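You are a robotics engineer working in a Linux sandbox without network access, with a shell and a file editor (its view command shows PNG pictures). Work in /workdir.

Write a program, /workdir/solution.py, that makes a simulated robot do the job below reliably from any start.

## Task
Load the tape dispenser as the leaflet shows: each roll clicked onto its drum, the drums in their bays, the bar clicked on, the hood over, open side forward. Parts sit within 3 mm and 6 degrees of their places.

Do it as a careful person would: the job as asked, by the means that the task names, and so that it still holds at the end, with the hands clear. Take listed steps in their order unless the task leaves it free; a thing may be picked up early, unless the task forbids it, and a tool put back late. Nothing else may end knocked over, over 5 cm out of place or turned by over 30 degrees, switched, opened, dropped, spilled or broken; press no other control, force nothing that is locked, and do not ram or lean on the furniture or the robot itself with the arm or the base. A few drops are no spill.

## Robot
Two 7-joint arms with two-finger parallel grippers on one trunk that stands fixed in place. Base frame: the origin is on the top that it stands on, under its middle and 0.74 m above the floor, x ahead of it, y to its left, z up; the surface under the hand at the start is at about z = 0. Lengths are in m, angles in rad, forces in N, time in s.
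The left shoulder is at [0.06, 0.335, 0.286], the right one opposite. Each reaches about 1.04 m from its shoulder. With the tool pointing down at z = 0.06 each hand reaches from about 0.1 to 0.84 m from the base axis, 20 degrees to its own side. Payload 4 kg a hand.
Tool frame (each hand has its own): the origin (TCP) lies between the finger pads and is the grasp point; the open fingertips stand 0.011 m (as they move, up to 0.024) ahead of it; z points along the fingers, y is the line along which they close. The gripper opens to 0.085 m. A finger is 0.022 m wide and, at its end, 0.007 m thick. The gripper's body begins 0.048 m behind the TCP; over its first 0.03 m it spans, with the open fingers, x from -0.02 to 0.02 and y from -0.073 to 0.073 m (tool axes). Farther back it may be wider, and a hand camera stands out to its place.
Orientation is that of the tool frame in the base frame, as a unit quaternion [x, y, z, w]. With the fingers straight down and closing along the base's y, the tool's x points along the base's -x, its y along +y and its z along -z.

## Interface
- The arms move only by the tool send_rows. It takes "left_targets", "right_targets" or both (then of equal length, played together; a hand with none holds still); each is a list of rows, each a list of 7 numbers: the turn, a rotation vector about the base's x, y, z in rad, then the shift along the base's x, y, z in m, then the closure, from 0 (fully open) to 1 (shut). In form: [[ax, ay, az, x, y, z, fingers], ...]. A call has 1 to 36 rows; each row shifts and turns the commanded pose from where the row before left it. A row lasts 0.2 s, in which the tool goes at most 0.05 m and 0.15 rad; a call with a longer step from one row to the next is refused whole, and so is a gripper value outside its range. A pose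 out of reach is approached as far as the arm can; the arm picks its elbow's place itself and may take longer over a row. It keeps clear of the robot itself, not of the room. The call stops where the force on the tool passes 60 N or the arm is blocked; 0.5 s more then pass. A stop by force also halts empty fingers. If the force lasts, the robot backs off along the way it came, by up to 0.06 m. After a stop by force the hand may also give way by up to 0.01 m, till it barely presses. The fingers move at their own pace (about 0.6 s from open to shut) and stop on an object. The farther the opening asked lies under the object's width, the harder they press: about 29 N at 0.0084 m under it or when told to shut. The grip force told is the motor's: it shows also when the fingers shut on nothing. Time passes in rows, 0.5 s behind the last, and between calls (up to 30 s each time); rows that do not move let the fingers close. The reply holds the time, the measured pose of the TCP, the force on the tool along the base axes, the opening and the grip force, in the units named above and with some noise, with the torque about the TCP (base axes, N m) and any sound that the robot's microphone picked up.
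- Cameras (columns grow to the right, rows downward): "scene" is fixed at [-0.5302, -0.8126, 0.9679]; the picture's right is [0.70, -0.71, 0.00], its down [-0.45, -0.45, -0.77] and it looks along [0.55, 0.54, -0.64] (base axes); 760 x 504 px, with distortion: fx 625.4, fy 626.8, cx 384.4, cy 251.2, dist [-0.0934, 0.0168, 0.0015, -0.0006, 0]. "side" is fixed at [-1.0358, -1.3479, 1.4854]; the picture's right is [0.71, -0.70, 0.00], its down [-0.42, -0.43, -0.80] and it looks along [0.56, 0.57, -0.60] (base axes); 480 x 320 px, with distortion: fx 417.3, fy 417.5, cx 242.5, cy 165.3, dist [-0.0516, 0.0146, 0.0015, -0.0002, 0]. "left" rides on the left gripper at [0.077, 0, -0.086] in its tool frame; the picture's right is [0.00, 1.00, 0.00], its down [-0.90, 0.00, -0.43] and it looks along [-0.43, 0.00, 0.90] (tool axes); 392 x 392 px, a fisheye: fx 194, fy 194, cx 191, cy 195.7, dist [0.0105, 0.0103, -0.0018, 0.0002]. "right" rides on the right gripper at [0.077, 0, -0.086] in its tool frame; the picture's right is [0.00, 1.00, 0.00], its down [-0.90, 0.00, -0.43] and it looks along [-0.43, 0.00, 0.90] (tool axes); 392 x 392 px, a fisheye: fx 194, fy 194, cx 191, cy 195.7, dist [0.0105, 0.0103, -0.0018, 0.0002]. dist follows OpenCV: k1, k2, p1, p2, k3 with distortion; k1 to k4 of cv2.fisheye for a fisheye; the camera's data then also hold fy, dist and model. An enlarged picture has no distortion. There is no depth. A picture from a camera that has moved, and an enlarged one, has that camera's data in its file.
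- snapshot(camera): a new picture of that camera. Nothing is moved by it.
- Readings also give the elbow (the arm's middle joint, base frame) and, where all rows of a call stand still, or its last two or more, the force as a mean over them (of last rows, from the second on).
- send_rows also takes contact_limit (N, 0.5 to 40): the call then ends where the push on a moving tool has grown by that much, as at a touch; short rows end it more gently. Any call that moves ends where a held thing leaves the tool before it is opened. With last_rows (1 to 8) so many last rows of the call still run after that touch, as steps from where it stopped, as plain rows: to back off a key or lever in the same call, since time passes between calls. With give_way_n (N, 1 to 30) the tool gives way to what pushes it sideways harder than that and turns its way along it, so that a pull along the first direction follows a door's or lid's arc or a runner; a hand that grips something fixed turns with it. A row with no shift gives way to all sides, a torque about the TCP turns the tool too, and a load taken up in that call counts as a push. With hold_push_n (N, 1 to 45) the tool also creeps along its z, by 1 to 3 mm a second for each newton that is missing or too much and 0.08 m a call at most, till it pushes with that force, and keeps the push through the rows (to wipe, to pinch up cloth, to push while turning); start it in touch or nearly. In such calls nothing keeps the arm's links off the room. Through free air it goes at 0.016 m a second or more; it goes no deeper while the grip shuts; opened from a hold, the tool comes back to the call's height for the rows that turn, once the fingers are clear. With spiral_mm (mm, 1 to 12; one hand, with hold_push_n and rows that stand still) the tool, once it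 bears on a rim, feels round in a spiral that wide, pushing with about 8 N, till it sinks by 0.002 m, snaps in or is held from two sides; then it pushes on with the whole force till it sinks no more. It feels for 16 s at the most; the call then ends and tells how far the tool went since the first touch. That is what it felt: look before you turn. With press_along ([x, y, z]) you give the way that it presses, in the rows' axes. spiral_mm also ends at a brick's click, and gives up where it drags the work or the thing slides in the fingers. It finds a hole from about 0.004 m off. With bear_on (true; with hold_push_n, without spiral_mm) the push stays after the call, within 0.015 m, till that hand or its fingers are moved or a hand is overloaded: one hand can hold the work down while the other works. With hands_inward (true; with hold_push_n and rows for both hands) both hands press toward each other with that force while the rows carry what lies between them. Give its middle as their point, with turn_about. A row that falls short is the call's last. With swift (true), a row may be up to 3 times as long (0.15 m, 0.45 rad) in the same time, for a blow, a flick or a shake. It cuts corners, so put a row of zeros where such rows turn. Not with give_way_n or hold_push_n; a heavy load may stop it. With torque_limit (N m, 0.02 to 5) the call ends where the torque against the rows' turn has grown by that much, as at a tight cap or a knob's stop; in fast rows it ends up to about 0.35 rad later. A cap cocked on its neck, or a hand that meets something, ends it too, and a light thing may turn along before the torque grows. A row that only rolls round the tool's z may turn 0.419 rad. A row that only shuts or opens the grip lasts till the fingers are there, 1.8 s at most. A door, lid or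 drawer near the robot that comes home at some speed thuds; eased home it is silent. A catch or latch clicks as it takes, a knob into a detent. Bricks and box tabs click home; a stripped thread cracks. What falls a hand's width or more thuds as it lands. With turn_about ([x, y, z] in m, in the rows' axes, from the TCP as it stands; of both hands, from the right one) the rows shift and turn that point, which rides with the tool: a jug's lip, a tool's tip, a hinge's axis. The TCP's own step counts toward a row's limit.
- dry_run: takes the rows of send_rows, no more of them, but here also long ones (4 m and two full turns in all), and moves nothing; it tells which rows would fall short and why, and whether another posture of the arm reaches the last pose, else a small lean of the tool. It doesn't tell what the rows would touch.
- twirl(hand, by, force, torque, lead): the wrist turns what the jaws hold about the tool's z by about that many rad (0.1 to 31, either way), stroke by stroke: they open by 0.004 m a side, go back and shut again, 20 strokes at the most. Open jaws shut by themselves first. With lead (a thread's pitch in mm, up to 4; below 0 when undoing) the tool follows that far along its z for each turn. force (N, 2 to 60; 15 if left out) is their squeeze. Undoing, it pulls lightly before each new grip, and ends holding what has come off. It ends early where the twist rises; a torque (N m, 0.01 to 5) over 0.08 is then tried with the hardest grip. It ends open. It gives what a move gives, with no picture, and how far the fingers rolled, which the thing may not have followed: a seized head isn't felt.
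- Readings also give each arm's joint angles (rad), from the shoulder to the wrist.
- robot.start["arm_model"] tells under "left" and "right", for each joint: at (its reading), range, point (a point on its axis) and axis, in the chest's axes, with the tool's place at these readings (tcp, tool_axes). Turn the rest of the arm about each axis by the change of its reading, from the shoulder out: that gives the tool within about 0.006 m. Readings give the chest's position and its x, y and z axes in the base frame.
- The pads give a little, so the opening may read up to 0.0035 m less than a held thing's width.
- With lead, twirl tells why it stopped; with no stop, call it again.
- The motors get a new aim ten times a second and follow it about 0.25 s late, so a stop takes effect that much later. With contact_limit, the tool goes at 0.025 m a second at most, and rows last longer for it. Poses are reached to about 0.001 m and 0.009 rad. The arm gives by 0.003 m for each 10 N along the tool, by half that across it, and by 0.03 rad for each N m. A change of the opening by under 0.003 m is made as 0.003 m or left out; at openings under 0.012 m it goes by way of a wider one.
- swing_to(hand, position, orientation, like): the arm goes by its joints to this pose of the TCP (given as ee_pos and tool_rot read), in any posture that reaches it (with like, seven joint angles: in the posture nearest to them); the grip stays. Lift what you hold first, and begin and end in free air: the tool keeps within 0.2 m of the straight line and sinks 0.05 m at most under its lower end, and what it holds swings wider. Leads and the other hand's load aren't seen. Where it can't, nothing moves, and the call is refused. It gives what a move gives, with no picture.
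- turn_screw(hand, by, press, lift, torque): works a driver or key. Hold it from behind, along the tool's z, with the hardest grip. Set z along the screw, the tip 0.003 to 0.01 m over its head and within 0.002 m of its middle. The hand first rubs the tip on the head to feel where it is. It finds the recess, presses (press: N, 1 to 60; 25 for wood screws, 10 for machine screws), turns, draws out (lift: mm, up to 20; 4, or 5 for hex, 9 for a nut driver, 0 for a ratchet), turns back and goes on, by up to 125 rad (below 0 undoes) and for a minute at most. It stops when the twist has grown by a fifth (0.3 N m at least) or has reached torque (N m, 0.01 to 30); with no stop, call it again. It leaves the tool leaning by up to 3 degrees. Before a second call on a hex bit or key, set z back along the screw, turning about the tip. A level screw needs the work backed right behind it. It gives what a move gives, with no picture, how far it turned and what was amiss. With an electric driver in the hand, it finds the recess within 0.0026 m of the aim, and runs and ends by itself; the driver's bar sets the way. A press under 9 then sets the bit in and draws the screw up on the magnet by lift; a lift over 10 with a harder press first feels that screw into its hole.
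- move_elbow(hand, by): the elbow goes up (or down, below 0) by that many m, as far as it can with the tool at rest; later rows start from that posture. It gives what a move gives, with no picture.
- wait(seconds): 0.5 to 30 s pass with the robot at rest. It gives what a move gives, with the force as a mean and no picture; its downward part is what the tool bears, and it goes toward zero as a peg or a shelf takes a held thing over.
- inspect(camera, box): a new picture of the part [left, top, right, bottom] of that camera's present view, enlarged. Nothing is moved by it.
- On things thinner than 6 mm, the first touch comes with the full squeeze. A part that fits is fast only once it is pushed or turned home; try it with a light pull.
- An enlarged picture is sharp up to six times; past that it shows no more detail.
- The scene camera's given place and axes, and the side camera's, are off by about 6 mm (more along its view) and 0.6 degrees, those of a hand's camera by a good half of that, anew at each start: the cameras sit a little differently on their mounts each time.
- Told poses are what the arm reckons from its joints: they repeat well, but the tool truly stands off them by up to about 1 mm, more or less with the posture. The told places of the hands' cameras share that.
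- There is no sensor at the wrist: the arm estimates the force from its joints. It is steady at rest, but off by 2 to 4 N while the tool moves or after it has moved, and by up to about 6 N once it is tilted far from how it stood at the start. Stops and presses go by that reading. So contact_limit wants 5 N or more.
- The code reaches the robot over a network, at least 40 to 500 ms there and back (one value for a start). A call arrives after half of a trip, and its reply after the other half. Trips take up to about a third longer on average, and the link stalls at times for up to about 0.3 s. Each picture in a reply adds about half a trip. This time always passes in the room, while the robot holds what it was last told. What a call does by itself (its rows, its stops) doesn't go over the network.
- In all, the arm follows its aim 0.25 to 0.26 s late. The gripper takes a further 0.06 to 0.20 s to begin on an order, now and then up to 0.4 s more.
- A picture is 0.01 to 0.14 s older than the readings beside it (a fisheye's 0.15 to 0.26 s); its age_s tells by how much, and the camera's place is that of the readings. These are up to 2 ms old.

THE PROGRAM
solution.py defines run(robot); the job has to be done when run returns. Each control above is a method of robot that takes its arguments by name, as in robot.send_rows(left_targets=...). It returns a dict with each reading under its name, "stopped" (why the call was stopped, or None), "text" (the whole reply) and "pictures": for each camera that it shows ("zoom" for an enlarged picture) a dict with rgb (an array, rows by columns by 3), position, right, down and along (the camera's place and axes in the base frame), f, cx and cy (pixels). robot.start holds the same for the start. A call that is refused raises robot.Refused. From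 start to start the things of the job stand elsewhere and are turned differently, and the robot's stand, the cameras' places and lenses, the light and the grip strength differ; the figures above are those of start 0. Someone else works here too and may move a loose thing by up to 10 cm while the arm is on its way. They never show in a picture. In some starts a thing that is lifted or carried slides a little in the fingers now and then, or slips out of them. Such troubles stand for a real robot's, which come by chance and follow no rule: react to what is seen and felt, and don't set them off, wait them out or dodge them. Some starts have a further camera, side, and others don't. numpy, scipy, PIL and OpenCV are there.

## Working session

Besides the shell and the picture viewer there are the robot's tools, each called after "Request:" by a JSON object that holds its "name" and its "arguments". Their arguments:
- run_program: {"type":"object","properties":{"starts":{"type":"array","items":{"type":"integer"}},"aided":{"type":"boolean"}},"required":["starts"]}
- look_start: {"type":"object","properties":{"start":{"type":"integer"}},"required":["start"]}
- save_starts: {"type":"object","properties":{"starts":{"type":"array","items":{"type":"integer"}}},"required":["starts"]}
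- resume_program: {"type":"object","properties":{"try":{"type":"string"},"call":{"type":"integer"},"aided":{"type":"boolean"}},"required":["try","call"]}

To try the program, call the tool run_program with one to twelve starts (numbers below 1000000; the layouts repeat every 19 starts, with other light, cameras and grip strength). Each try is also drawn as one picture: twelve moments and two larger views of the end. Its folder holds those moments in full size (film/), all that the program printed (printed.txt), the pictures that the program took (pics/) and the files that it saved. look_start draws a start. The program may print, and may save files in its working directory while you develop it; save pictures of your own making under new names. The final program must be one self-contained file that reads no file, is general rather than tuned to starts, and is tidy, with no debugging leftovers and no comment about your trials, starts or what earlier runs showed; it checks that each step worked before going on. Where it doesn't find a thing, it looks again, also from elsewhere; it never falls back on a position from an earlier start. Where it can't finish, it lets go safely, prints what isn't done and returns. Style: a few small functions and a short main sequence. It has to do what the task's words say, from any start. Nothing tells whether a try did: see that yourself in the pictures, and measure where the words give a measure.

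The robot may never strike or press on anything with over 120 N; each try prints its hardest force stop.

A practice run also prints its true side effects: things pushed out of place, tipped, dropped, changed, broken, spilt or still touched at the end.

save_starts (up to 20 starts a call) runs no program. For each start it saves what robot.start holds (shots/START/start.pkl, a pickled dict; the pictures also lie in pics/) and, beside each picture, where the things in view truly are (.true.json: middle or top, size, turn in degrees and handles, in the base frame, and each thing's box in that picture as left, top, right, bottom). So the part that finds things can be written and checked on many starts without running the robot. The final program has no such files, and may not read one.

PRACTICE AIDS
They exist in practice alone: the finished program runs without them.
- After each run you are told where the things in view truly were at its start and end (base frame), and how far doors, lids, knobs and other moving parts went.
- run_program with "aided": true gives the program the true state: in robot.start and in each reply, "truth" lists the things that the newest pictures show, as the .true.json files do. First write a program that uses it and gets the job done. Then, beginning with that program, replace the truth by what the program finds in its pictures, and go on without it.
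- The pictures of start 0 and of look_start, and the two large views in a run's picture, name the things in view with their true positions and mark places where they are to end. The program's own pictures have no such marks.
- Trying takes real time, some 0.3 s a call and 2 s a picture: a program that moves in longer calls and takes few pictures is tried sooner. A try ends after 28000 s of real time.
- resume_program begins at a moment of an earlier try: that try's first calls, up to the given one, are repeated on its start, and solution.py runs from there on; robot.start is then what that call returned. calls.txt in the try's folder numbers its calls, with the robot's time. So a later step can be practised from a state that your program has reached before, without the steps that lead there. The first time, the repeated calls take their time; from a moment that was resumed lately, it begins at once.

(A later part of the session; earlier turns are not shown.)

```bash
cd /workdir; cat src/a_shapes.py
```

```text
"""Loads the tape dispenser: rolls onto drums, drums into their bays, then the bar and the hood.

Every thing has a small solid model. The models are found in the pictures by their edges and
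colours, and the same models keep the arms clear of the things. A pose is a 4 x 4 matrix.
"""
import itertools
from collections import namedtuple
from functools import lru_cache

import cv2
import numpy as np
from scipy.optimize import least_squares
from scipy.sparse.csgraph import dijkstra
from scipy.spatial import ConvexHull, cKDTree
from scipy.spatial.distance import cdist
from scipy.spatial.transform import Rotation

MM = 0.001
DEG = np.pi / 180
X, Y, Z = np.eye(3)
RANDOM = np.random.default_rng(0)


class Trouble(Exception):
    """A step didn't work out."""


class Missing(Trouble):
    """A thing can't be found."""


class Refusal(Trouble):
    """The robot won't do a call."""


# ---------------------------------------------------------------- poses

def frame(shift=(0, 0, 0), turn=(0, 0, 0)):
    """A pose, or a stack of them, from a shift and a rotation vector."""
    shift, turn = np.broadcast_arrays(shift, turn)
    pose = np.zeros((*shift.shape[:-1], 4, 4)) + np.eye(4)
    pose[..., :3, :3] = Rotation.from_rotvec(np.array(turn, float).reshape(-1, 3)).as_matrix().reshape(*turn.shape, 3)
    pose[..., :3, 3] = shift
    return pose


def spin(angle, axis=Z):
    return frame(turn=angle * np.asarray(axis))


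def raised(pose, height):
    return frame(height * Z) @ pose


def axes_frame(y, z, origin=(0, 0, 0)):
    pose = frame(origin)
    pose[:3, :3] = np.column_stack([np.cross(y, z), y, z])
    return pose


def inverse(pose):
    return np.linalg.inv(pose)


def carry(pose, points):
    """The points as one pose, or each of a stack of poses, places them."""
    points = np.asarray(points, float)
    if points.ndim == 1:
        return pose[..., :3, :3] @ points + pose[..., :3, 3]
    return points @ np.swapaxes(pose[..., :3, :3], -1, -2) + pose[..., None, :3, 3]


def unit(v):
    return v / np.maximum(np.linalg.norm(v, axis=-1, keepdims=True), 1e-12)


def turn_between(a, b):
    return Rotation.from_matrix(b[..., :3, :3] @ np.swapaxes(a[..., :3, :3], -1, -2)).as_rotvec()


def apart(a, b):
    """Distance and angle between poses."""
    return (np.linalg.norm(a[..., :3, 3] - b[..., :3, 3], axis=-1),
            np.linalg.norm(turn_between(a, b), axis=-1))


# ---------------------------------------------------------------- solid models (sizes in mm)

def box(x0, x1, y0, y1, z0, z1):
    return np.array(list(itertools.product((x0, x1), (y0, y1), (z0, z1))), float)


def circle(x, y, radius, z, count=24):
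    angle = np.arange(count) * 2 * np.pi / count
    return np.column_stack([x + radius * np.cos(angle), y + radius * np.sin(angle), z + 0 * angle])


def peg(x, y, radius, z0, z1, top=None, count=24):
    return np.vstack([circle(x, y, radius, z0, count), circle(x, y, top or radius, z1, count)])


def slab(x0, x1, outline):
    """An outline in y and z, drawn out along x."""
    return np.array([(x, y, z) for x in (x0, x1) for y, z in outline], float)


def ring_edges(x, y, radius, z):
    points = circle(x, y, radius, z, max(12, int(2 * radius)))
    out = unit(points - (x, y, z))
    return np.stack([points * MM, np.cross(Z, out), 0 * out + Z, out], 1)


def hull_edges(hull, step):
    """Samples along the edges: place, direction and the normals of the two faces."""
    samples = []
    for face, (corners, neighbours) in enumerate(zip(hull.simplices, hull.neighbors)):
        for k, other in enumerate(neighbours):
            n1, n2 = hull.equations[[face, other], :3]
            if face < other and n1 @ n2 < 0.9999:
                a, b = hull.points[np.delete(corners, k)]
                count = max(1, round(np.linalg.norm(b - a) / step))
                samples += [(a + (b - a) * (i + 0.5) / count, unit(b - a), n1, n2) for i in range(count)]
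    return np.array(samples)


def hull_skin(hull, step=4 * MM):
    samples = []
    for a, b, c in hull.points[hull.simplices]:
        count = int(max(np.linalg.norm([b - a, c - a, c - b], axis=1)) / step) + 1
        u, v = np.nonzero(np.add.outer(np.arange(count + 1), np.arange(count + 1)) <= count)
        samples.append(a + np.outer(u / count, b - a) + np.outer(v / count, c - a))
    return np.vstack(samples)


def thinned(points, step):
    """Indices of one point for each cell of a grid."""
    return np.unique(np.floor(points / step + 0.37), axis=0, return_index=True)[1]


def inside(solids, points):
    return np.any([np.all(points @ s[:, :3].T + s[:, 3] < 0, 1) for s in solids], 0)


def hidden(solids, points, eye):
    """Which points have one of the convex solids between them and the eye."""
    covered = np.zeros(len(points), bool)
    for planes in solids:
        height = points @ planes[:, :3].T + planes[:, 3] + 0.3 * MM
        rise = (eye - points) @ planes[:, :3].T
        cross = -height / np.where(np.abs(rise) < 1e-12, 1e-12, rise)
        enter = np.where(rise < 0, cross, 0).max(1).clip(0)
        covered |= enter < np.where(rise > -1e-12, cross, 1).min(1).clip(None, 1)
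    return covered


class Shape:
    """Convex pieces, given by their corners, with rings drawn on them and patches of colour.

    Creases show from every side; edges of round pieces show only as outlines.
    Clear pieces take up room but hide nothing.
    """

    def __init__(self, pieces, paint, rings=(), drawn=None, clear=(), step=3):
        def hulls(corner_sets):
            return [ConvexHull(corners * MM) for corners in corner_sets]

        self.solids = [np.unique(hull.equations.round(7), axis=0) for hull in hulls(pieces)]
        edges = np.concatenate([hull_edges(hull, step * MM) for hull in hulls(drawn or pieces)])
        if not drawn:
            place, _, n1, n2 = edges.transpose(1, 0, 2)
            filled = sum(inside(self.solids, place + 0.4 * MM * (i * n1 + j * n2))
                         for i, j in ((1, -1), (1, 1), (-1, 1)))
            edges = edges[filled % 2 == 0]
        sharp = np.sum(edges[:, 2] * edges[:, 3], 1) < 0.9
        self.creases = np.concatenate([edges[sharp]] + [ring_edges(*ring) for ring in rings])
        self.outlines = edges[~sharp]
        skin = np.vstack([hull_skin(hull) for hull in hulls([*pieces, *clear])])
        self.skin = skin[thinned(skin, 3 * MM)]
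        self.paint = {colour: np.array(points, float) * MM for colour, points in paint.items()}

    def join(self, other, pose):
        """Takes in another shape that sits on this one."""
        def moved(edges):
            return edges @ pose[:3, :3].T + np.outer((1, 0, 0, 0), pose[:3, 3])

        self.creases = np.concatenate([self.creases, moved(other.creases)])
        self.outlines = np.concatenate([self.outlines, moved(other.outlines)])
        self.skin = np.vstack([self.skin, carry(pose, other.skin)])
        self.solids += [planes @ inverse(pose) for planes in other.solids]
        self.paint.update({colour: carry(pose, points) for colour, points in other.paint.items()})
        return self

    def visible(self, eye):
        """The edge samples that show from a place given in the shape's own frame."""
        place, _, n1, n2 = self.outlines.transpose(1, 0, 2)
        grazed = np.sum(n1 * (eye - place), 1) * np.sum(n2 * (eye - place), 1) < 0
        edges = np.concatenate([self.creases, self.outlines[grazed]])
        return edges[~hidden(self.solids, edges[:, 0], eye)]


def lattice(xs, ys, z):
    return list(itertools.product(xs, ys, [z]))


ROLL_WIDTH = {"yellow": 12, "red": 24, "blue": 36}
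BAY_X = {"yellow": -60, "red": -12, "blue": 48}
AXLE_Y, AXLE_Z = 16, 70
ROLL_OUTER, ROLL_INNER, ROLL_SEAT = 45.5, 38, 13
POST_X, POST_Y, POST_Z = 72, -70, 52
PLATE_Z = 14
HOLES_X, HOLE_FLOOR = (-102, 0, 102), 4
QUARTERS = [spin(k * 90 * DEG) for k in range(4)]


def dispenser_shape():
    pieces = [box(-105, 105, -86, 86, 0, PLATE_Z)]
    for x, web in ((-81, (-7, 0)), (-39, (-1.5, 1.5)), (15, (-1.5, 1.5)), (81, (0, 7))):
        for side in (-1, 1):
            outline = ((5.4, PLATE_Z), (36, PLATE_Z), (17, 84), (10.4, 84), (5.4, 76))
            pieces.append(slab(x - 7, x + 7, [(AXLE_Y + side * y, z) for y, z in outline]))
        pieces.append(box(x - 7, x + 7, AXLE_Y - 5.4, AXLE_Y + 5.4, PLATE_Z, 65))
        pieces.append(box(x + web[0], x + web[1], AXLE_Y - 5.4, AXLE_Y + 5.4, 65, 76))
    for side in (-1, 1):
        pieces.append(peg(side * POST_X, POST_Y, 6, PLATE_Z, POST_Z))
        pieces.append(peg(side * POST_X, POST_Y, 2.7, POST_Z, 62))
        pieces += [box(side * 88 - 10, side * 88 + 10, y - 2, y + 2, PLATE_Z, 20) for y in (-42, 74.5)]
    dots = {"yellow": -61, "red": -12, "blue": 49}
    paint = {"teal": lattice(range(-96, 97, 24), (-78, -34, 16, 64), PLATE_Z)}
    return Shape(pieces, paint, rings=[(x, -51, 8.5, PLATE_Z) for x in dots.values()], step=4)


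def drum_pieces(width):
    top = ROLL_SEAT + width
    spoke = slab(-2, 2, ((0, ROLL_SEAT), (37.5, ROLL_SEAT), (37.5, top - 4), (34.5, top), (0, top)))
    arms = [carry(turn, piece) for turn in QUARTERS for piece in (spoke, box(-5, 5, 0, 43, 10, ROLL_SEAT))]
    return [peg(0, 0, 5, 0, top + 13), peg(0, 0, 10, 10, top)] + arms


def drum_paint(colour):
    top = ROLL_SEAT + ROLL_WIDTH[colour]
    spoke = [(r, 0, top - 1) for r in (6, 14, 22, 30)] + [(r, 0, ROLL_SEAT - 1) for r in (22, 38)] + [(0, 0, top + 8)]
    return {colour: [carry(turn, point) for turn in QUARTERS for point in spoke]}


def roll_shape(width):
    rims = [circle(0, 0, r, z) for r in (ROLL_INNER + 0.6, ROLL_OUTER - 0.3) for z in (0.3, width - 0.3)]
    pieces = [np.vstack([rim[[k - 1, k]] for rim in rims]) for k in range(24)]
    paint = {"cream": [*circle(0, 0, 41.7, width, 16), *circle(0, 0, 42.5, 0.15 * width, 16)]}
    return Shape(pieces, paint, rings=[(0, 0, ROLL_INNER, z) for z in (0, width)],
                 drawn=[peg(0, 0, ROLL_OUTER, 0, width, count=64)])


def drum_shape(colour):
    return Shape(drum_pieces(ROLL_WIDTH[colour]), drum_paint(colour), step=2.5)


def loaded_shape(colour, pinch=0.0):
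    """A drum with its roll, which a grip across its faces makes narrower by a share."""
    width = ROLL_WIDTH[colour]
    return drum_shape(colour).join(roll_shape(width * (1 - pinch)), frame((ROLL_SEAT + width * pinch / 2) * MM * Z))


def bar_shape():
    return Shape([box(-88, 88, -8, 8, -6, 6)], {"steel": lattice(range(-56, 57, 14), [0], 6)},
                 rings=[(x, 0, 3.6, z) for x in (-POST_X, POST_X) for z in (-6, 6)])


def hood_shape():
    """Of the clear sheets, only the lid's edges show reliably."""
    knob = [peg(0, 0, 11.5, 112, 115), peg(0, 0, 9.5, 115, 135)]
    walls = [box(-92, 92, -55, 55, 0, 112)]
    lid = [box(x, x + length, -55, 55, 111.9, 112) for x, length in ((-92, 184), (-89, 178))]
    return Shape(knob, {"black": [*circle(0, 0, 4, 132, 6), *circle(0, 0, 4, 122, 6)]},
                 drawn=knob + lid, clear=walls, step=8)


def skirt_shape():
    """The lower edge of the short sheet over the hood's open side."""
    return Shape([box(-89, 89, -52.1, -52, 75, 75.1)], {}, drawn=[box(-89, 89, -52.1, -52, 75, 75.1)], step=12)


def board_shape():
    paint = {"wood": lattice((-140, -70, -35, 35, 70, 140), (-36, -18, 18, 36), PLATE_Z)}
    return Shape([box(-150, 150, -48, 48, 0, PLATE_Z)], paint,
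                 rings=[(x, 0, 5.3, PLATE_Z) for x in HOLES_X], step=5)


def leaflet_shape():
    sheet = [(x, -96 + 148 * k, 265 * k) for x in range(-180, 181, 40) for k in (0.12, 0.36, 0.6, 0.84)]
    return Shape([slab(-210, 210, ((-96, 0), (52, 266), (96, 0)))], {"cream": sheet}, step=10)


def carton_shape():
    return Shape([box(-100, 100, -55, 55, 0, 110)], {"wood": lattice(range(-80, 81, 40), (-40, 0, 40), 110)},
                 step=6)
```

```bash
cd /workdir; for r in runs/02[2-7]_*; do awk -v r=$r '/offsets .* mm roll/ {last=$0} /press .* mm roll/ {p=last} /-> press click/ { if (p!="") print r, p, $NF; p="" }' $r/log.txt; done | awk '{print $(NF-1), $(NF-2), $(NF-3), $4, $NF, $1}' | sort -n | tail -15; cat src/g_look.py
```

```text
0.5 -3.6 0.8 12 True runs/026_start15
0.6 -1.4 1.3 12 True runs/027_start18
0.6 -14.3 1.0 24 True runs/025_start14
0.6 -15.4 1.6 24 True runs/022_start1
0.6 -26.6 0.8 36 True runs/023_start12
0.6 -3.2 1.0 12 True runs/026_start27
0.6 -6.3 2.6 12 True runs/023_start7
0.7 -3.1 1.3 12 True runs/027_start20
0.8 -2.2 1.5 12 True runs/027_start26
1.0 -15.3 0.4 24 True runs/025_start13
7.8 -2.9 3.1 36 True runs/026_start23
8.0 -3.4 2.1 36 True runs/025_start13
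11.1 -1.9 1.7 36 True runs/026_start15
16.5 -3.6 5.4 36 False runs/027_start20
18.3 -5.8 5.3 36 False runs/027_start26
# ---------------------------------------------------------------- looking

# How far a pose may be off: shifts, then turns.
LYING = np.array([5 * MM, 5 * MM, 2.5 * MM, 0.6 * DEG, 0.6 * DEG, 4 * DEG])
LOOSE = np.array([5 * MM, 5 * MM, 5 * MM, 6 * DEG, 6 * DEG, 7 * DEG])
KNOWN = np.array([1.5 * MM, 1.5 * MM, 1.2 * MM, 0.6 * DEG, 0.6 * DEG, 0.8 * DEG])
IN_HAND = np.array([2.5 * MM, 0.8 * MM, 3 * MM, 2 * DEG, 5 * DEG, 2 * DEG])
TUMBLED = LOOSE * (1, 1, 1, 2.2, 2.2, 1.5)
# Shares of a model's edges that are found in a picture.
GOOD_FIT, FAIR_FIT, SURE_FIT = 0.4, 0.5, 0.72


class Bench:
    """The robot, and what is known of the things on the table."""

    def __init__(self, robot):
        self.robot, self.state = robot, dict(robot.start)
        self.hands = [Hand(self, side) for side in SIDES]
        self.mounts = {camera: np.eye(4) for camera in robot.start["pictures"]}
        self.things = make_things()
        self.floor, self.sounds = 0.3, ""
        self.wide_views = [self.view(picture, camera) for camera, picture in robot.start["pictures"].items()]

    def call(self, name, **arguments):
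        try:
            reply = getattr(self.robot, name)(**arguments)
        except self.robot.Refused as refusal:
            raise Refusal(str(refusal)) from refusal
        squeezes = {hand: hand.squeeze for hand in self.hands if hand.load}
        self.state.update(reply)
        self.sounds += str(reply.get("heard") or "")
        for hand, squeeze in squeezes.items():
            hand.track_load(squeeze)
        return reply

    def view(self, picture, camera):
        body = np.vstack([MAST] + [balls for hand in self.hands for balls in (hand.chain.column, hand.body())])
        return View(picture, camera, self.mounts, body)

    def snapshot(self, camera):
        return self.view(self.call("snapshot", camera=camera)["pictures"][camera], camera)

    def foreseen(self, hand):
        """The view that a hand's camera would give now, without a new picture."""
        place = zip(("right", "down", "along", "position"), (hand.pose @ hand.eye)[:3].T)
        return self.view({**self.robot.start["pictures"][hand.side], **dict(place)}, hand.side)

    def zoom(self, hand, thing, rim=0.014):
        """A picture that is filled by the thing and a rim around it."""
        whole = self.foreseen(hand)
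        pixels = whole.project(carry(thing.pose, thing.probes))
        pixels = pixels[pixels[:, 0] > -1e3]
        if len(pixels) > 3:
            half = max(np.ptp(pixels, axis=0).max() / 2 + rim * whole.scale(thing.centre), 30)
            middle = ((pixels.min(0) + pixels.max(0)) / 2).clip(half, whole.size - half)
            if half < 125:
                corners = np.r_[middle - half, middle + half].astype(int).tolist()
                return self.view(self.call("inspect", camera=hand.side, box=corners)["pictures"]["zoom"], hand.side)
        return self.snapshot(hand.side)

    def wall(self):
        """A plane behind the leaflet, which stands with its back to the wall."""
        pose = self.things["leaflet"].pose
        if pose is None:
            return np.array([0, 0, 1, 1.0])
        normal = -pose[:3, 1]
        offsets = [0.1 - normal @ pose[:3, 3]] + [0.11 - normal @ hand.chain.points[1] for hand in self.hands]
        return np.r_[normal, max(offsets)]

    def unhidden(self, thing, points, eye, through=()):
        """Which points have no other thing in front of them."""
        free = np.ones(len(points), bool)
        for other in self.things.values():
            if other is not thing and other.pose is not None and other not in through:
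                back = inverse(other.pose)
                free &= ~hidden(other.shape.solids, carry(back, points), carry(back, eye))
        return free


def match_pose(bench, thing, views, guess, spread, pivot=None, shape=None):
    """The pose near a guess at which a thing fits the views, and the share of its edges that do.

    The pose varies in the axes of the pivot. A seventh value lets a soft ring flatten in the grip.
    """
    shape = shape or thing.shape
    pivot = frame(carry(guess, thing.middle)) if pivot is None else pivot
    local = inverse(pivot) @ guess
    middle = carry(local, thing.middle)

    def pose_at(values):
        return pivot @ frame(values[:3], values[3:6]) @ local

    def place(values, points):
        points = carry(local, points)
        if len(values) > 6:
            points = middle + (points - middle) * (1, 1 - values[6], 1)
        return carry(pivot @ frame(values[:3], values[3:6]), points)

    def edges_in(values, view):
        eye = view.pose[:3, 3]
        edges = shape.visible(carry(inverse(pose_at(values)), eye))
        edges = edges[view.shows(place(values, edges[:, 0]))]
        return edges[bench.unhidden(thing, place(values, edges[:, 0]), eye)]

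    values, share = fit(views, edges_in, place, spread)
    sunk = -MM - carry(pose_at(values), thing.shape.skin)[:, 2].min()
    return raised(pose_at(values), max(sunk, 0) if thing.grasps else 0), share


def best_match(bench, thing, view, spreads, pivot=None, shape=None):
    """Corrects a thing's pose, searching ever wider till the fit is sure; tells whether it is there."""
    pose, share = None, GOOD_FIT * thing.clarity
    for k, spread in enumerate(spreads):
        if share < SURE_FIT:
            found, fitting = match_pose(bench, thing, [view], thing.pose, spread, pivot, shape)
            if fitting - 0.04 * k > share:
                pose, share = found, fitting - 0.04 * k
    if pose is not None:
        thing.pose = pose
    return pose is not None


def locate(bench, hand, thing, *spreads):
    return best_match(bench, thing, bench.zoom(hand, thing), spreads)


def locate_base(bench, hand, base):
    """Tells whether a base is still in its place, unless the hand hides it from its own camera."""
    return share_in_view(bench, base, base.pose, bench.foreseen(hand)) < 0.15 or locate(bench, hand, base, KNOWN, LYING)


def locate_load(bench, hand):
    """Measures how the load sits in the fingers."""
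    thing, view = hand.load, bench.zoom(hand, hand.load)
    hand.check_load()
    pivot = hand.pose @ frame(Z * (tip_reach(hand.opening) - 5 * MM))
    spreads = [IN_HAND * (k, 1, k, 1, k, 1) for k in (1, 3)]
    if thing.soft:
        spreads = [np.r_[spread * (1, 2, 1, 1, 1, 1), 0.03] for spread in spreads]
    found = best_match(bench, thing, view, spreads, pivot, thing.pinched if abs(hand.grip[1, 2]) > 0.9 else None)
    hand.grip = inverse(hand.pose) @ thing.pose
    hand.check_load(unseen=not found)
    return found


def outlooks(point, distances, eye):
    """Tool poses from which the hand's camera looks at a point."""
    directions = [Z] + [carry(turn @ spin(slope * DEG, Y), Z) for slope in (22, 42) for turn in yaws(40)]
    return np.array([axes_frame(unit(np.cross(d, X)), -d, point + distance * d) @ roll @ frame(-eye[:3, 3])
                     for d in directions for distance in distances for roll in yaws(72)])


def go_look(bench, point, distance, earlier, thing=None, hands=None):
    """Brings a camera to a clear view of a point that differs from the earlier ones."""
    mount = bench.hands[0].eye
    tools = outlooks(point, (distance, 1.45 * distance), mount)
    eyes = carry(tools, mount[:3, 3])
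    cost = 2 * np.linalg.norm(eyes - point, axis=1) / distance
    cost += [4 * np.mean(~bench.unhidden(thing, point + 0.03 * np.array([X, Y, -X, -Y]), eye)) for eye in eyes]
    for view in earlier:
        cost += 2.5 * np.exp(-np.sum((eyes - view.pose[:3, 3]) ** 2, 1) / (0.5 * distance) ** 2)
        cost += 1.5 * np.exp(-apart(tools @ mount, view.pose)[1] ** 2)
    choices = []
    for hand in hands or bench.hands:
        room = Room(hand, other_arm=False)
        effort, joints = room.rate(tools, hand.carried(), least=0.03)
        effort[carry(tools, hand.carried()[:, :3])[..., 2].min(1) < bench.floor + 0.015] = np.inf
        total = cost + 0.5 * effort + 3 * bool(hand.load) + 0.25 * np.abs(joints - hand.joints).max(1)
        choices += [(total[k], hand, joints[k]) for k in np.argsort(total)[:3] if total[k] < np.inf]
    for _, hand, joints in sorted(choices, key=lambda choice: choice[0]):
        load = hand.load
        try:
            travel(hand, joints)
            return hand
        except Trouble:
            if hand.load is not load:
                raise
    return None


def share_in_view(bench, thing, pose, view):
    points = carry(pose, thing.probes)
    return np.mean(view.shows(points, 12) & bench.unhidden(thing, points, view.pose[:3, 3]))


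def in_sight(bench, hand, thing):
    view = bench.foreseen(hand)
    ray = view.pose[:3, 3] - thing.centre
    return share_in_view(bench, thing, thing.pose, view) > 0.8 and np.linalg.norm(ray) < 0.6 and unit(ray)[2] > 0.6


def judge(bench, thing, views, spread):
    """The pose and share of a fit, and by how much it beats the thing turned about or its look-alikes."""
    pose, share = match_pose(bench, thing, views, thing.pose, spread)
    if thing.mark:
        poses = pose, match_pose(bench, thing, views, pose @ spin(np.pi), spread)[0]
        marks = [match_pose(bench, thing, views, pose, KNOWN / 2, shape=thing.mark)[1] for pose in poses]
        pose, share = match_pose(bench, thing, views, poses[np.argmax(marks)], KNOWN)
        return pose, share, np.ptp(marks) / 2
    rivals = [match_pose(bench, thing, views, thing.pose, spread, shape=other.shape)[1]
              for other in bench.things.values() if other.soft and thing.soft and other is not thing]
    return pose, share, share - max(rivals, default=0)


def study(bench, thing, spread, views=None):
    """Checks a supposed pose of a thing in close views; tells whether it is there."""
    views = views or [bench.zoom(hand, thing) for hand in bench.hands if in_sight(bench, hand, thing)]
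    for _ in range(5):
        if len(views) > bool(thing.mark):
            pose, share, lead = judge(bench, thing, views, spread)
            if max(share_in_view(bench, thing, pose, view) for view in views) < 0.4 or thing.mark and pose[2, 2] < 0.5:
                share = 0
            if share > (FAIR_FIT if len(views) > 1 else SURE_FIT) and lead > 0.1 / len(views):
                thing.pose, thing.sure = pose, True
                return True
            if len(views) > 1 and (share < GOOD_FIT * min(1, 0.3 * len(views)) or lead < -0.03):
                break
        if hand := go_look(bench, thing.centre, 0.27, views, thing):
            views.append(bench.zoom(hand, thing))
    return False


def examine(bench, thing):
    """Looks from three sides for a thing that lies near its supposed place, whichever way up."""
    views = []
    for _ in range(3):
        if hand := go_look(bench, thing.centre, 0.27, views, thing):
            views.append(bench.zoom(hand, thing, 0.04))
    count = 3000
    rests = np.array([rest for rest, _ in thing.rests])[RANDOM.integers(len(thing.rests), size=count)]
    poses = frame(0 * Z, RANDOM.uniform(0, 7, (count, 1)) * Z) @ rests
    shifts = (thing.centre - carry(poses, thing.middle)) * (1, 1, 0) + RANDOM.normal(size=(count, 3)) * (0.012, 0.012, 0)
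    if thing.grasps:
        poses[::2, :3, :3] = Rotation.random(count // 2, RANDOM).as_matrix()
        shifts[::2] = thing.centre - carry(poses[::2], thing.middle) + RANDOM.normal(size=(count // 2, 3)) * 0.014
    poses[:, :3, 3] += shifts
    if len(views) > 1:
        guesses = [thing.pose, *rummage(thing.shape, views, poses)]
        thing.pose = max((match_pose(bench, thing, views, pose, LOOSE) for pose in guesses), key=lambda f: f[1])[0]
    return study(bench, thing, LOOSE, views)


def identify(bench, thing, top, heights=()):
    """Tries the likeliest places of a thing in a top view: upright, or fallen onto one of some heights."""
    taken = [other.centre for other in bench.things.values() if other.sure and other.kind == thing.kind]
    rests = [(raised(rest, height), turn) for height in heights for rest, turn in thing.rests]
    found = [(score, pose) for score, pose in top.candidates(thing.shape, rests or thing.rests[:1])
             if all(np.linalg.norm(carry(pose, thing.middle) - centre) > 0.025 for centre in taken)]
    for score, thing.pose in found[:3]:
        if score > 0.3 * found[0][0] and (examine(bench, thing) if heights else study(bench, thing, LYING)):
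            return True
    thing.pose = None
    return False


def known_points(bench):
    """Points on the known things, but for those on which others may lie."""
    known = [t for t in bench.things.values() if t.pose is not None and t.name not in ("dispenser", "board", "hood")]
    return np.vstack([carry(thing.pose, thing.shape.skin) for thing in known] + [-Z])


def sweep(bench, points, distance):
    """Wide pictures of some points, each from a new side."""
    views = []
    for point in points:
        if hand := go_look(bench, point, distance, views):
            views.append(bench.snapshot(hand.side))
    return views


def table_points(bench, offsets):
    return [carry(bench.things["leaflet"].pose, (x, -0.28, 0)) for x in offsets]


def find_nearby(bench, thing):
    if thing.centre[2] < 0.11 and study(bench, thing, LOOSE):
        return True
    spot, thing.pose = thing.centre * (1, 1, 0), None
    top = TopView(sweep(bench, [spot] * 4, 0.36), spot[:2] + [[-0.3], [0.3]], known_points(bench))
    return identify(bench, thing, top, (0, 0.016, 0.04, 0.07) if thing.grasps else (0,))


def find_anywhere(bench, thing):
    views = sweep(bench, table_points(bench, np.arange(-0.6, 0.7, 0.2)), 0.4)
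    views += [bench.snapshot(camera) for camera in bench.mounts if camera not in SIDES]
    return identify(bench, thing, TopView(views, TABLE_AREA, known_points(bench)), (0, 0.016))


def find(bench, thing):
    """Looks for a thing that isn't where it was: at that place, near it, then all over the table.

    If it hasn't moved after all, it is hard to make out, and poorer fits will do from then on.
    """
    last, thing.sure = np.eye(4) if thing.pose is None else thing.pose, False
    if not (thing.pose is not None and find_nearby(bench, thing) or find_anywhere(bench, thing)):
        raise Missing(f"the {thing.name} can't be found")
    thing.pose = max((thing.pose @ twin for twin in thing.twins), key=lambda pose: pose[:3, 2] @ last[:3, 2])
    if apart(last, thing.pose)[0] < 4 * MM:
        thing.clarity = max(0.6, thing.clarity - 0.2)


def calibrate(bench, hand):
    """Finds how the camera sits on the hand, from views of the dispenser; takes wide pictures too."""
    dispenser, views, sightings = bench.things["dispenser"], [], []
    points = dispenser.probes[::5]
    for distance in (0.3, 0.25, 0.36, 0.25, 0.3, 0.25, 0.36, 0.3):
        if len(sightings) < 5 and go_look(bench, dispenser.centre, distance, views, dispenser, [hand]):
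            views.append(bench.zoom(hand, dispenser))
            if len(views) < 3:
                bench.wide_views.append(bench.snapshot(hand.side))
            fits = [match_pose(bench, dispenser, views[-1:], dispenser.pose @ turn, LYING * (1, 1, 2, 1, 1, 1))
                    for turn in QUARTERS[:1 if dispenser.sure else 3:2]]
            pose, share = max(fits, key=lambda f: f[1])
            if share > GOOD_FIT:
                dispenser.pose, dispenser.sure = pose, True
                sightings.append((views[-1].told, carry(inverse(views[-1].pose) @ pose, points)))
    if len(sightings) < 3:
        raise Trouble(f"the {hand.side} camera got no good views of the dispenser")

    def misses(values):
        truth = carry(dispenser.pose @ frame(values[6:9], values[9:]), points)
        mount = frame(values[:3], values[3:6])
        errors = [(carry(told @ mount, seen) - truth).ravel() / len(points) ** 0.5 for told, seen in sightings]
        return np.concatenate([*errors, values[:6] * (0.1, 0.1, 0.1, 0.05, 0.05, 0.05)]) / MM

    values = least_squares(misses, np.zeros(12), loss="soft_l1", f_scale=0.1).x
    bench.mounts[hand.side] = frame(values[:3], values[3:6])
    dispenser.pose = dispenser.pose @ frame(values[6:9], values[9:])


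def look_round(bench):
    """Takes wide pictures from high up, with the wrists turned three ways."""
    for hand in bench.hands:
        hand.move(raised(hand.pose, max(0.35 - hand.pose[2, 3], 0.01)))
    for hand in bench.hands:
        out = (hand.pose[:3, 3] - hand.chain.points[0])[:2]
        joints = hand.chain.facing(np.arctan2(out[1], out[0]).clip(-1.2, 1.2), 0.12, 1.3)[0]
        for roll in np.array([2.1, 0, -2.1]) * (1 if hand.joints[6] > 0 else -1):
            joints[6] = roll
            travel(hand, joints)
            bench.wide_views.append(bench.snapshot(hand.side))


def get_bearings(bench):
    """Finds the leaflet and the dispenser, and calibrates both hand cameras."""
    look_round(bench)
    top = TopView(bench.wide_views, TABLE_AREA, -Z[None])
    views = [view for view in bench.wide_views if view.camera in SIDES]
    for thing in (bench.things["leaflet"], bench.things["dispenser"]):
        fits = [match_pose(bench, thing, views, pose, LYING) for _, pose in top.candidates(thing.shape, thing.rests)]
        if not fits:
            raise Missing(f"the {thing.name} can't be found")
        thing.pose, thing.sure = max(fits, key=lambda f: f[1])[0], False
    bench.floor = 0.155
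    for hand in bench.hands:
        calibrate(bench, hand)


def survey(bench):
    """Finds the things on the table that aren't known yet."""
    things, carton = bench.things, bench.things["carton"]
    bench.wide_views += sweep(bench, table_points(bench, (-0.55, -0.4, 0.5)), 0.4)
    top = TopView(bench.wide_views, TABLE_AREA, known_points(bench))
    for score, pose in top.candidates(carton.shape, carton.rests)[:1]:
        carton.pose = pose if score > 0.15 else None
    loose = [t for t in things.values() if t.pose is None and t is not carton and not t.pinched]
    for thing in [t for t in loose if not identify(bench, t, top)]:
        find(bench, thing)
    bench.floor = 0.145
```

```bash
cd /workdir; cat src/f_hand.py; cat dev/hook.py
```

```text
# ---------------------------------------------------------------- moving

class Hand:
    """One arm: its readings, its moves and what it holds."""

    def __init__(self, bench, side):
        self.bench, self.side = bench, side
        self.chain = Chain(bench.robot.start, side)
        self.eye = inverse(self.pose) @ camera_pose(bench.robot.start["pictures"][side])
        self.asked = self.opening
        self.load, self.grip, self.width, self.felt = None, None, 0, None
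        self.shunned = []

    def reading(self, name):
        return self.bench.state[f"{self.side}_{name}"]

    @property
    def pose(self):
        return frame(self.reading("ee_pos"), Rotation.from_quat(self.reading("tool_rot")).as_rotvec())

    @property
    def joints(self):
        return np.array(self.reading("joint angles"))

    @property
    def opening(self):
        return float(np.clip(self.reading("gripper_width"), 0, OPEN))

    @property
    def squeeze(self):
        return self.reading("finger_force")

    @property
    def other(self):
        return next(hand for hand in self.bench.hands if hand is not self)

    def carried(self):
        """The hand and its load as balls in the tool's frame."""
        if not self.load:
            return hand_balls(self.opening)
        points = carry(self.grip, self.load.probes)
        return np.vstack([hand_balls(self.opening), np.c_[points, np.full(len(points), 4 * MM)]])

    def body(self):
        return self.chain.balls(self.joints, hand_balls(self.opening))[0]

    def send(self, steps, **limits):
        rows = [[*map(float, step), 1 - self.asked / OPEN] for step in steps]
        return self.bench.call("send_rows", **{f"{self.side}_targets": rows}, **limits)

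    def set_opening(self, opening):
        if abs(opening - self.asked) > 1e-4:
            self.asked = opening
            self.send([np.zeros(6)])

    def move(self, pose, speed=0.025, **limits):
        """Goes straight to the pose; tells whether the move was stopped."""
        way = np.r_[turn_between(self.pose, pose), pose[:3, 3] - self.pose[:3, 3]]
        count = min(36, int(max(np.linalg.norm(way[:3]) / 0.1, np.linalg.norm(way[3:]) / speed)) + 1)
        return bool(self.send([way / count] * count, **limits)["stopped"])

    def reach(self, pose, **limits):
        """A straight move that has to arrive."""
        for _ in range(3):
            self.move(pose, **limits)
            self.check_load()
            distance, angle = apart(self.pose, pose)
            if distance < 3 * MM and angle < 2 * DEG:
                return
        self.shunned.append(pose)
        raise Trouble(f"the {self.side} hand was held up")

    def swing(self, joints, halvings=2):
        """Goes by the joints, in legs that are short enough to follow the planned way."""
        for goal in np.linspace(self.joints, joints, int(np.abs(joints - self.joints).max() / 1.3) + 2)[1:]:
            pose = self.chain.forward(goal)[0][0]
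            try:
                self.bench.call("swing_to", hand=self.side, position=pose[:3, 3].tolist(), like=goal.tolist(),
                                orientation=Rotation.from_matrix(pose[:3, :3]).as_quat().tolist())
            except Refusal:
                if halvings:
                    self.swing((self.joints + goal) / 2, halvings - 1)
                    self.swing(goal, halvings - 1)
            self.check_load()
            if apart(self.pose, pose)[0] > 0.015:
                raise Trouble(f"the {self.side} arm didn't get through")

    def shut_gently(self, opening):
        """Grips with about 2 N, or as near as the fingers' steps allow: more would flatten a ring."""
        for attempt in range(12):
            self.set_opening(opening + 5 * MM)
            self.asked = opening
            self.send([np.zeros(6)] * 4)
            if max(0.9, 1.3 - 0.08 * attempt) < self.squeeze < 2.8 + 0.2 * attempt or opening < 6 * MM:
                return
            if self.squeeze < 2:
                opening -= (1.7 - self.squeeze) * 0.25 * MM
            else:
                opening = max(opening + 0.2 * MM, self.opening - 0.6 * MM)

    def take_hold(self, thing, grasp):
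        if thing.soft:
            self.shut_gently(grasp.width)
        else:
            self.set_opening(0)
        if not -6.5 * MM < self.opening - grasp.width < 3.5 * MM or self.squeeze < 0.5:
            self.set_opening(grasp.opening)
            thing.sure = False
            raise Trouble(f"the fingers missed the {thing.name}")
        self.load, self.grip, self.width, self.felt = thing, inverse(self.pose) @ thing.pose, self.opening, thing.pose

    def let_go(self, opening):
        self.load = None
        self.set_opening(opening)

    def track_load(self, squeeze_before):
        """Keeps up with the load's pose, and with the place where it was last felt."""
        self.load.pose = self.pose @ self.grip
        if max(squeeze_before, self.squeeze) > 0.5:
            self.felt = self.load.pose

    def check_load(self, unseen=False):
        if self.load and (self.opening < self.width / 2 or unseen and self.squeeze < 0.5):
            thing, self.load = self.load, None
            thing.pose, thing.sure = self.felt, False
            raise Trouble(f"the {thing.name} slipped out")


class Room:
    """What one arm has to keep clear of: with the other arm as it stands, or else folded away."""

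    def __init__(self, hand, without=(), other_arm=True, extra=MAST[:0]):
        self.hand, things = hand, hand.bench.things
        skins = [carry(t.pose, t.shape.skin) for t in things.values()
                 if t.pose is not None and t is not hand.load and t not in without]
        self.things = cKDTree(np.vstack(skins + [-Z]))
        other = hand.other
        self.balls = np.vstack([MAST, extra, other.chain.column, other.body() if other_arm else other.chain.folded])
        self.body = cKDTree(self.balls[:, :3])
        self.wall = hand.bench.wall()

    def gaps(self, joints, carried):
        """For each posture the least gap to anything but the table, and the height of its lowest point."""
        balls = self.hand.chain.balls(joints, carried)
        centres, radii = balls[..., :3], balls[..., 3]
        distance, nearest = self.body.query(centres, k=3, distance_upper_bound=0.2)
        gap = (distance - self.balls[nearest.clip(0, len(self.balls) - 1), 3]).min(-1)
        gap = np.minimum(gap, self.things.query(centres, distance_upper_bound=0.12, eps=0.02)[0])
        gap = np.minimum(gap, centres @ self.wall[:3] + self.wall[3])
        own = np.concatenate([np.broadcast_to(self.hand.chain.column[::2], (len(balls), 5, 4)), balls[:, :5]], 1)
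        far = np.linalg.norm(centres[:, 14:, None] - own[:, None, :, :3], axis=-1) - own[:, None, :, 3]
        gap[:, 14:] = np.minimum(gap[:, 14:], far.min(-1))
        return (gap - radii).min(1).clip(None, 0.06), (centres[..., 2] - radii).min(1)

    def rate(self, tools, carried, ways=(), least=3 * MM, in_tool=False, upright=0.7):
        """Cost of each tool pose, come to from these offsets, and the posture at the farthest offset."""
        chain, hand = self.hand.chain, self.hand
        _, first, copies = np.unique(tools[:, :3].round(4) + 0.0, axis=0, return_index=True, return_inverse=True)
        tools = tools[first]
        joints, fine = chain.solve(tools)
        cost = np.where(fine, upright * (np.arccos(-tools[:, 2, 2].clip(-1, 1)) / (45 * DEG)) ** 2, np.inf)
        for pose in hand.shunned:
            distance, angle = apart(tools, pose)
            cost += 3 * np.exp(-(distance / 0.15) ** 2 - (angle / 0.5) ** 2)
        for way in (0 * Z, *ways):
            left = np.flatnonzero(cost < np.inf)
            if not len(left):
                break
            poses = tools[left]
            poses[:, :3, 3] += poses[:, :3, :3] @ way if in_tool else way
            reached, fine = chain.solve(poses, joints[left]) if way.any() else (joints[left], True)
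            gap, lowest = self.gaps(reached, carried)
            fine &= (np.abs(reached - joints[left]).max(1) < 0.9) & (gap > least) & (lowest > 0)
            crowding = 3 * np.exp(-gap.clip(0) / 0.006) + 0.8 * np.exp(-gap.clip(0) / 0.03)
            cost[left] += np.where(fine, (crowding + strain(reached)) / (1 + len(ways)) ** 0.5, np.inf)
            joints[left] = reached
        cost += 0.06 * np.abs(joints - hand.joints).max(1)
        return cost[copies.ravel()], joints[copies.ravel()]

    def route(self, goal):
        """Postures that lead to the goal through free air, high over the table."""
        start, carried = self.hand.joints, self.hand.carried()
        gap, lowest = self.gaps(np.array([start, goal]), carried)
        if gap[1] < -2 * MM or lowest[1] < 0.03:
            return None
        margin = np.minimum(0.022, np.minimum(0.7 * gap, gap - 2 * MM))
        floor = np.minimum(self.hand.bench.floor, lowest - 0.008)

        def free(joints):
            ends = np.abs(joints[:, None] - [start, goal]).max(-1) < 0.35
            gaps, heights = self.gaps(joints, carried)
            return (gaps > np.where(ends, margin, 0.022).min(1)) & (heights > floor.min())

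        def leg_free(a, b):
            return free(np.linspace(a, b, int(np.abs(b - a) @ (25, 25, 15, 20, 10, 10, 4)) + 2)).all()

        if leg_free(start, goal):
            return [goal]
        between = start + RANDOM.uniform(-0.1, 1.1, (500, 1)) * (goal - start)
        drawn_in = self.hand.chain.facing(0, -0.1)[0] - between
        between += RANDOM.uniform(0, 1, (500, 1)) * drawn_in * (0, 1, 1, 1, 1, 1, 0)
        between += RANDOM.normal(size=(500, 7)) * (0.3, 0.2, 0.05, 0.25, 0.2, 0.3, 0.3) * RANDOM.uniform(0, 1.3, (500, 1))
        between = between.clip(self.hand.chain.limits[:, 0] + 0.1, self.hand.chain.limits[:, 1] - 0.1)
        nodes = np.vstack([start, goal, between[free(between)][:200]])
        lengths, checked = cdist(*[nodes * (1, 1, 0.7, 0.8, 0.5, 0.5, 0.2)] * 2) + 0.15, set()
        for _ in range(600):
            before = dijkstra(lengths, indices=1, return_predecessors=True)[1]
            path = [0]
            while path[-1] > 1 or len(path) == 1:
                path.append(before[path[-1]])
            if path[-1] < 0:
                break
            for a, b in zip(path, path[1:]):
                if (a, b) not in checked and not leg_free(nodes[a], nodes[b]):
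                    lengths[a, b] = lengths[b, a] = 0
                    break
                checked.add((a, b))
            else:
                return nodes[path[1:]]
        return None


def strain(joints):
    """A cost for postures that are stretched, twisted, behind the mast or near the ends of the joints."""
    size = np.abs(joints)
    excess = np.array([(joints[:, 0] - 1.85) / 0.25, (0.55 - size[:, 3]) / 0.25, (size[:, 3] - 2.3) / 0.2,
                       (size[:, 5] - 1.8) / 0.2, (size[:, 6] - 2.4) / 0.5])
    return (np.sum(excess.clip(0) ** 2, 0) + 2 * size[:, 2] ** 2 + 0.1 * size[:, 4] ** 2
            + 0.4 * np.exp(-(size[:, 5] / 0.25) ** 2))


def make_way(hand, postures):
    """Folds the other arm away if it is near these postures."""
    other = hand.other
    busy = hand.chain.balls(postures, hand.carried()).reshape(-1, 4)[::2]

    def gap(joints):
        balls = other.chain.balls(joints, other.carried())[:, ::2]
        return np.array([(cdist(b[:, :3], busy[:, :3]) - b[:, 3:] - busy[:, 3]).min() for b in balls])

    if gap(other.joints)[0] > 0.09:
        return
    parks = np.vstack([other.chain.facing(np.arange(-2.1, 2.2, 0.3), lean, 1.65) for lean in (-0.1, -0.35, -0.55)])
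    parks[:, 6] = other.joints[6].clip(-2.5, 2.5)
    cost = 3 * np.exp(-gap(parks) / 0.06) + 0.15 * np.abs(parks - other.joints).max(1)
    cost += 0.5 * (parks[:, 0] - 0.9).clip(0) + strain(parks)
    cost[Room(other).gaps(parks, other.carried())[0] < 0.03] = np.inf
    for k in np.argsort(cost)[:3]:
        if cost[k] == np.inf or follow(other, parks[k]):
            return


def follow(hand, goal):
    """Takes an arm to a posture while the other stays; tells whether there was a way."""
    legs = Room(hand).route(goal)
    for leg in [] if legs is None else legs:
        hand.swing(leg)
    return legs is not None


def travel(hand, goal):
    make_way(hand, np.linspace(hand.joints, goal, 5)[1:])
    try:
        if not follow(hand, goal):
            raise Trouble(f"no free way for the {hand.side} arm")
    except Trouble:
        hand.shunned.append(hand.chain.forward(goal)[0][0])
        raise




# ======== development hook ========
import time as _t, pickle as _pk, traceback as _tb, os as _os
_L=open('log.txt','w'); _S=dict(n=0,truth={},bench=None)
np.set_printoptions(suppress=True,linewidth=200,precision=2)
def _log(*a):
    b=_S['bench']; _L.write(f"{b.state['clock'] if b else 0:7.1f} "+' '.join(str(x) for x in a)+'\n'); _L.flush()
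_print=print; _R=np.random.default_rng(); _DROP=None
#DROP
def print(*a):
    _log('PRINT',*a); _S['np']=_S.get('np',0)+1
    if _S['np']<=(0 if _DROP else 4): _print(f"{_S['bench'].state['clock']:.0f}",*a)
    if _S['np']>(24 if _DROP else 14): raise RuntimeError('too many troubles')
_call=Bench.call
def _c(self,name,**k):
    _S['bench']=self
    with open('state.pkl','ab') as f:
        if not _S.get('dumped'):
            _S['dumped']=1; st=dict(self.robot.start); st['pictures']={c:{**p,'rgb':p['rgb'].shape} for c,p in st['pictures'].items()}; _pk.dump(st,f)
        _pk.dump(dict(clock=self.state['clock'],things={n:(t.pose,t.sure) for n,t in self.things.items()},mounts=dict(self.mounts),floor=self.floor,
            hands=[(h.asked,h.load and h.load.name,h.grip,h.width) for h in self.hands]),f)
    try: r=_call(self,name,**k)
    except Refusal as e: _log('REFUSED',name,k.get('hand'),np.round(k.get('like',[]),2),str(e)[:100]); raise
    for t in r.get('truth') or []:
        o=_S['truth'].get(t['name']); _S['truth'][t['name']]=t
        if o and 'centre' in t and any(w in t['name'] for w in('board','dispenser','leaflet','carton')) and np.linalg.norm(np.subtract(t['centre'],o['centre']))>.0018: _log('  MOVED',t['name'],(np.subtract(t['centre'],o['centre']))*1000)
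    for h in self.hands:
        if h.load and not h.other.load and _S.get('drop',{}).get(h.load.name) is not None and name!='inspect':
            _S['drop'][h.load.name]-=1
            if _S['drop'][h.load.name]<0:
                _S['drop'][h.load.name]=None; _log('DROP',h.load.name,h.load.centre,f'{np.degrees(np.arccos(h.load.pose[2,2])):.0f}deg')
                self.state.update(self.robot.send_rows(**{h.side+'_targets':[[0]*6+[1-min(OPEN,h.opening+.014)/OPEN]]*3+[[0]*6+[1-h.asked/OPEN]]*4}))
    ex=[l for l in r['text'].split('\n') if l and not l.startswith(('clock','left_','right_','chest','left joints allow','right joints allow','left joints','right joints','stopped in','heard'))] if name in('send_rows','swing_to') else []
    if r.get('stopped') or r.get('heard') or ex: _log('   !',name,(r.get('stopped') or '')[:90],r.get('heard') or '',' | '.join(ex)[:200])
    return r
Bench.call=_c
_TN={'12 mm roll':'narrow','24 mm roll':'medium','36 mm roll':'wide'}
def _truth(thing):
    key=_TN.get(thing.name,thing.name.replace('loaded ',''))
    for n,t in _S['truth'].items():
        if key in n: return t
_mp=match_pose
def match_pose(bench,thing,views,guess,spread,pivot=None,shape=None):
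    t0=_t.process_time(); pose,share=_mp(bench,thing,views,guess,spread,pivot,shape); _S['n']+=1; t=_truth(thing); e=''
    if t: e=f"err {(carry(pose,thing.middle)-t['centre'])*1000} tilt {np.degrees(np.arccos(np.clip(pose[2,2],-1,1))):.1f}/{t['tilt']} yaw {np.degrees(np.arctan2(pose[1,0],pose[0,0])):.1f}/{t['yaw']}"
    _log(f"  fit#{_S['n']} {thing.name}{'*' if shape else ''} {views[-1].camera[0]}{len(views)} share {share:.2f} d {(carry(pose,thing.middle)-carry(guess,thing.middle))*1000} {np.degrees(apart(pose,guess)[1]):.1f}deg",e,f'{_t.process_time()-t0:.1f}s')
    v=views[-1]; sh=shape or thing.shape; ed=sh.visible(carry(inverse(pose),v.pose[:3,3])); p=carry(pose,ed[:,0]); p=p[v.shows(p)]; p=p[bench.unhidden(thing,p,v.pose[:3,3])]
    im=cv2.resize(v.rgb[:,:,::-1],None,fx=1.5,fy=1.5,interpolation=cv2.INTER_CUBIC)
    for u in v.project(p): cv2.circle(im,tuple(np.round(((u+.5)*1.5-.5)*16).astype(int)),11,(0,255,0),-1,cv2.LINE_AA,4)
    cv2.imwrite(f"f{_S['n']:03}.jpg",im)
    with open('fits.pkl','ab') as f:
        _pk.dump(dict(n=_S['n'],name=thing.name,guess=guess,spread=spread,pivot=pivot,pose=pose,share=share,rival=shape is not None,truth=t,things={k:x.pose for k,x in bench.things.items()},mounts=dict(bench.mounts),
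          views=[{k:(cv2.imencode('.png',x)[1] if k=='rgb' else x) for k,x in vars(w).items() if k not in('cache','mounts')} for w in views]),f)
    return pose,share
def _wrap(name,show=lambda *a,**k:'',after=lambda r,*a,**k:''):
    f=globals()[name]
    def g(*a,**k):
        if name!='follow': _log(name,show(*a,**k))
        t0=_t.process_time(); r=f(*a,**k); x=after(r,*a,**k)
        if x: _log(' ->',name,x)
        return r
    globals()[name]=g
def _tilt(p): return f'{np.degrees(np.arccos(np.clip(-p[2,2],-1,1))):.0f}deg'
_wrap('locate_load',lambda b,h:f'{h.opening*1000:.1f} {h.squeeze}')
_wrap('travel',lambda h,g,**k:f"{h.side} {g} {h.chain.forward(g)[0][0,:3,3]} {_tilt(h.chain.forward(g)[0][0])}",lambda r,h,g,**k:f'dq {h.joints-g}' if np.abs(h.joints-g).max()>0.25 else '')
_wrap('follow',lambda h,g:h.side,lambda r,*a:'' if r else 'NO WAY'); _wrap('pick',lambda b,t,g:t.name); _wrap('hand_over',lambda b,h,g:h.side); _wrap('find',lambda b,t:t.name)
_wrap('put',lambda b,h,g,*a:f'{h.load.name} {h.side}'); _wrap('set_down',lambda b,h,*a:h.side)
_wrap('straighten',lambda b,r,d:r.name); _wrap('press',lambda b,d,*a:d.name,lambda r,*a:f'click {r}'); _wrap('calibrate',lambda b,h:h.side,lambda r,b,h:f"{b.mounts[h.side][:3,3]*1000} {turn_between(np.eye(4),b.mounts[h.side])/DEG}")
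_wrap('sink',lambda h,t,s:f'off {(h.pose-t)[:3,3]*1000} {turn_between(t,h.pose)/DEG}',lambda r,h,t,s:f"{r} off {(h.pose-t)[:3,3]*1000} {turn_between(t,h.pose)/DEG} F {h.reading('ft_force')}")
_wrap('study',lambda b,t,*a:f'{t.name} {t.centre}',lambda r,*a:str(r)); _wrap('examine',lambda b,t:f'{t.name} {t.centre}'); _wrap('judge',lambda *a:'',lambda r,*a:f'{r[1]:.2f} {r[2]:.2f}')
_off=offsets
def offsets(t,g):
    r=_off(t,g); _log(f'  offsets {t.name} {r[0]*1000:.1f} {r[1]*1000:.1f} {r[2]/DEG:.1f}'); return r
_th=Hand.take_hold
def _t2(self,t,g):
    _log('  hold off',carry(inverse(t.pose@g.tool),self.pose[:3,3])*1000,self.joints)
    _th(self,t,g)
    if _DROP and t.name not in _S.setdefault('drop',{}) and _R.uniform()<_DROP(t): _S['drop'][t.name]=int(_R.integers(2,8))
Hand.take_hold=_t2
_so=Hand.set_opening
def _s2(self,o):
    a=(self.opening,self.squeeze); _so(self,o)
    if self.squeeze>0.5 or a[1]>0.5: _log(f'  width {self.side} {a[0]*1000:.1f}/{a[1]} -> {self.opening*1000:.1f}/{self.squeeze}')
Hand.set_opening=_s2
_cand=TopView.candidates
def _c2(self,*a,**k):
    t0=_t.process_time(); r=_cand(self,*a,**k); _log('  cands',[(round(s,3),*p[:2,3].round(2).tolist()) for s,p in r[:4]],f'{_t.process_time()-t0:.1f}s'); return r
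TopView.candidates=_c2
_run=run
def run(robot):
    for t in robot.start.get('truth') or []: _S['truth'][t['name']]=t
    try: _run(robot)
    except Exception as e: _log(_tb.format_exc()); _print('EXC',repr(e))
    _print('troubles',_S.get('np',0))
    _log('END cpu',_t.process_time())
```

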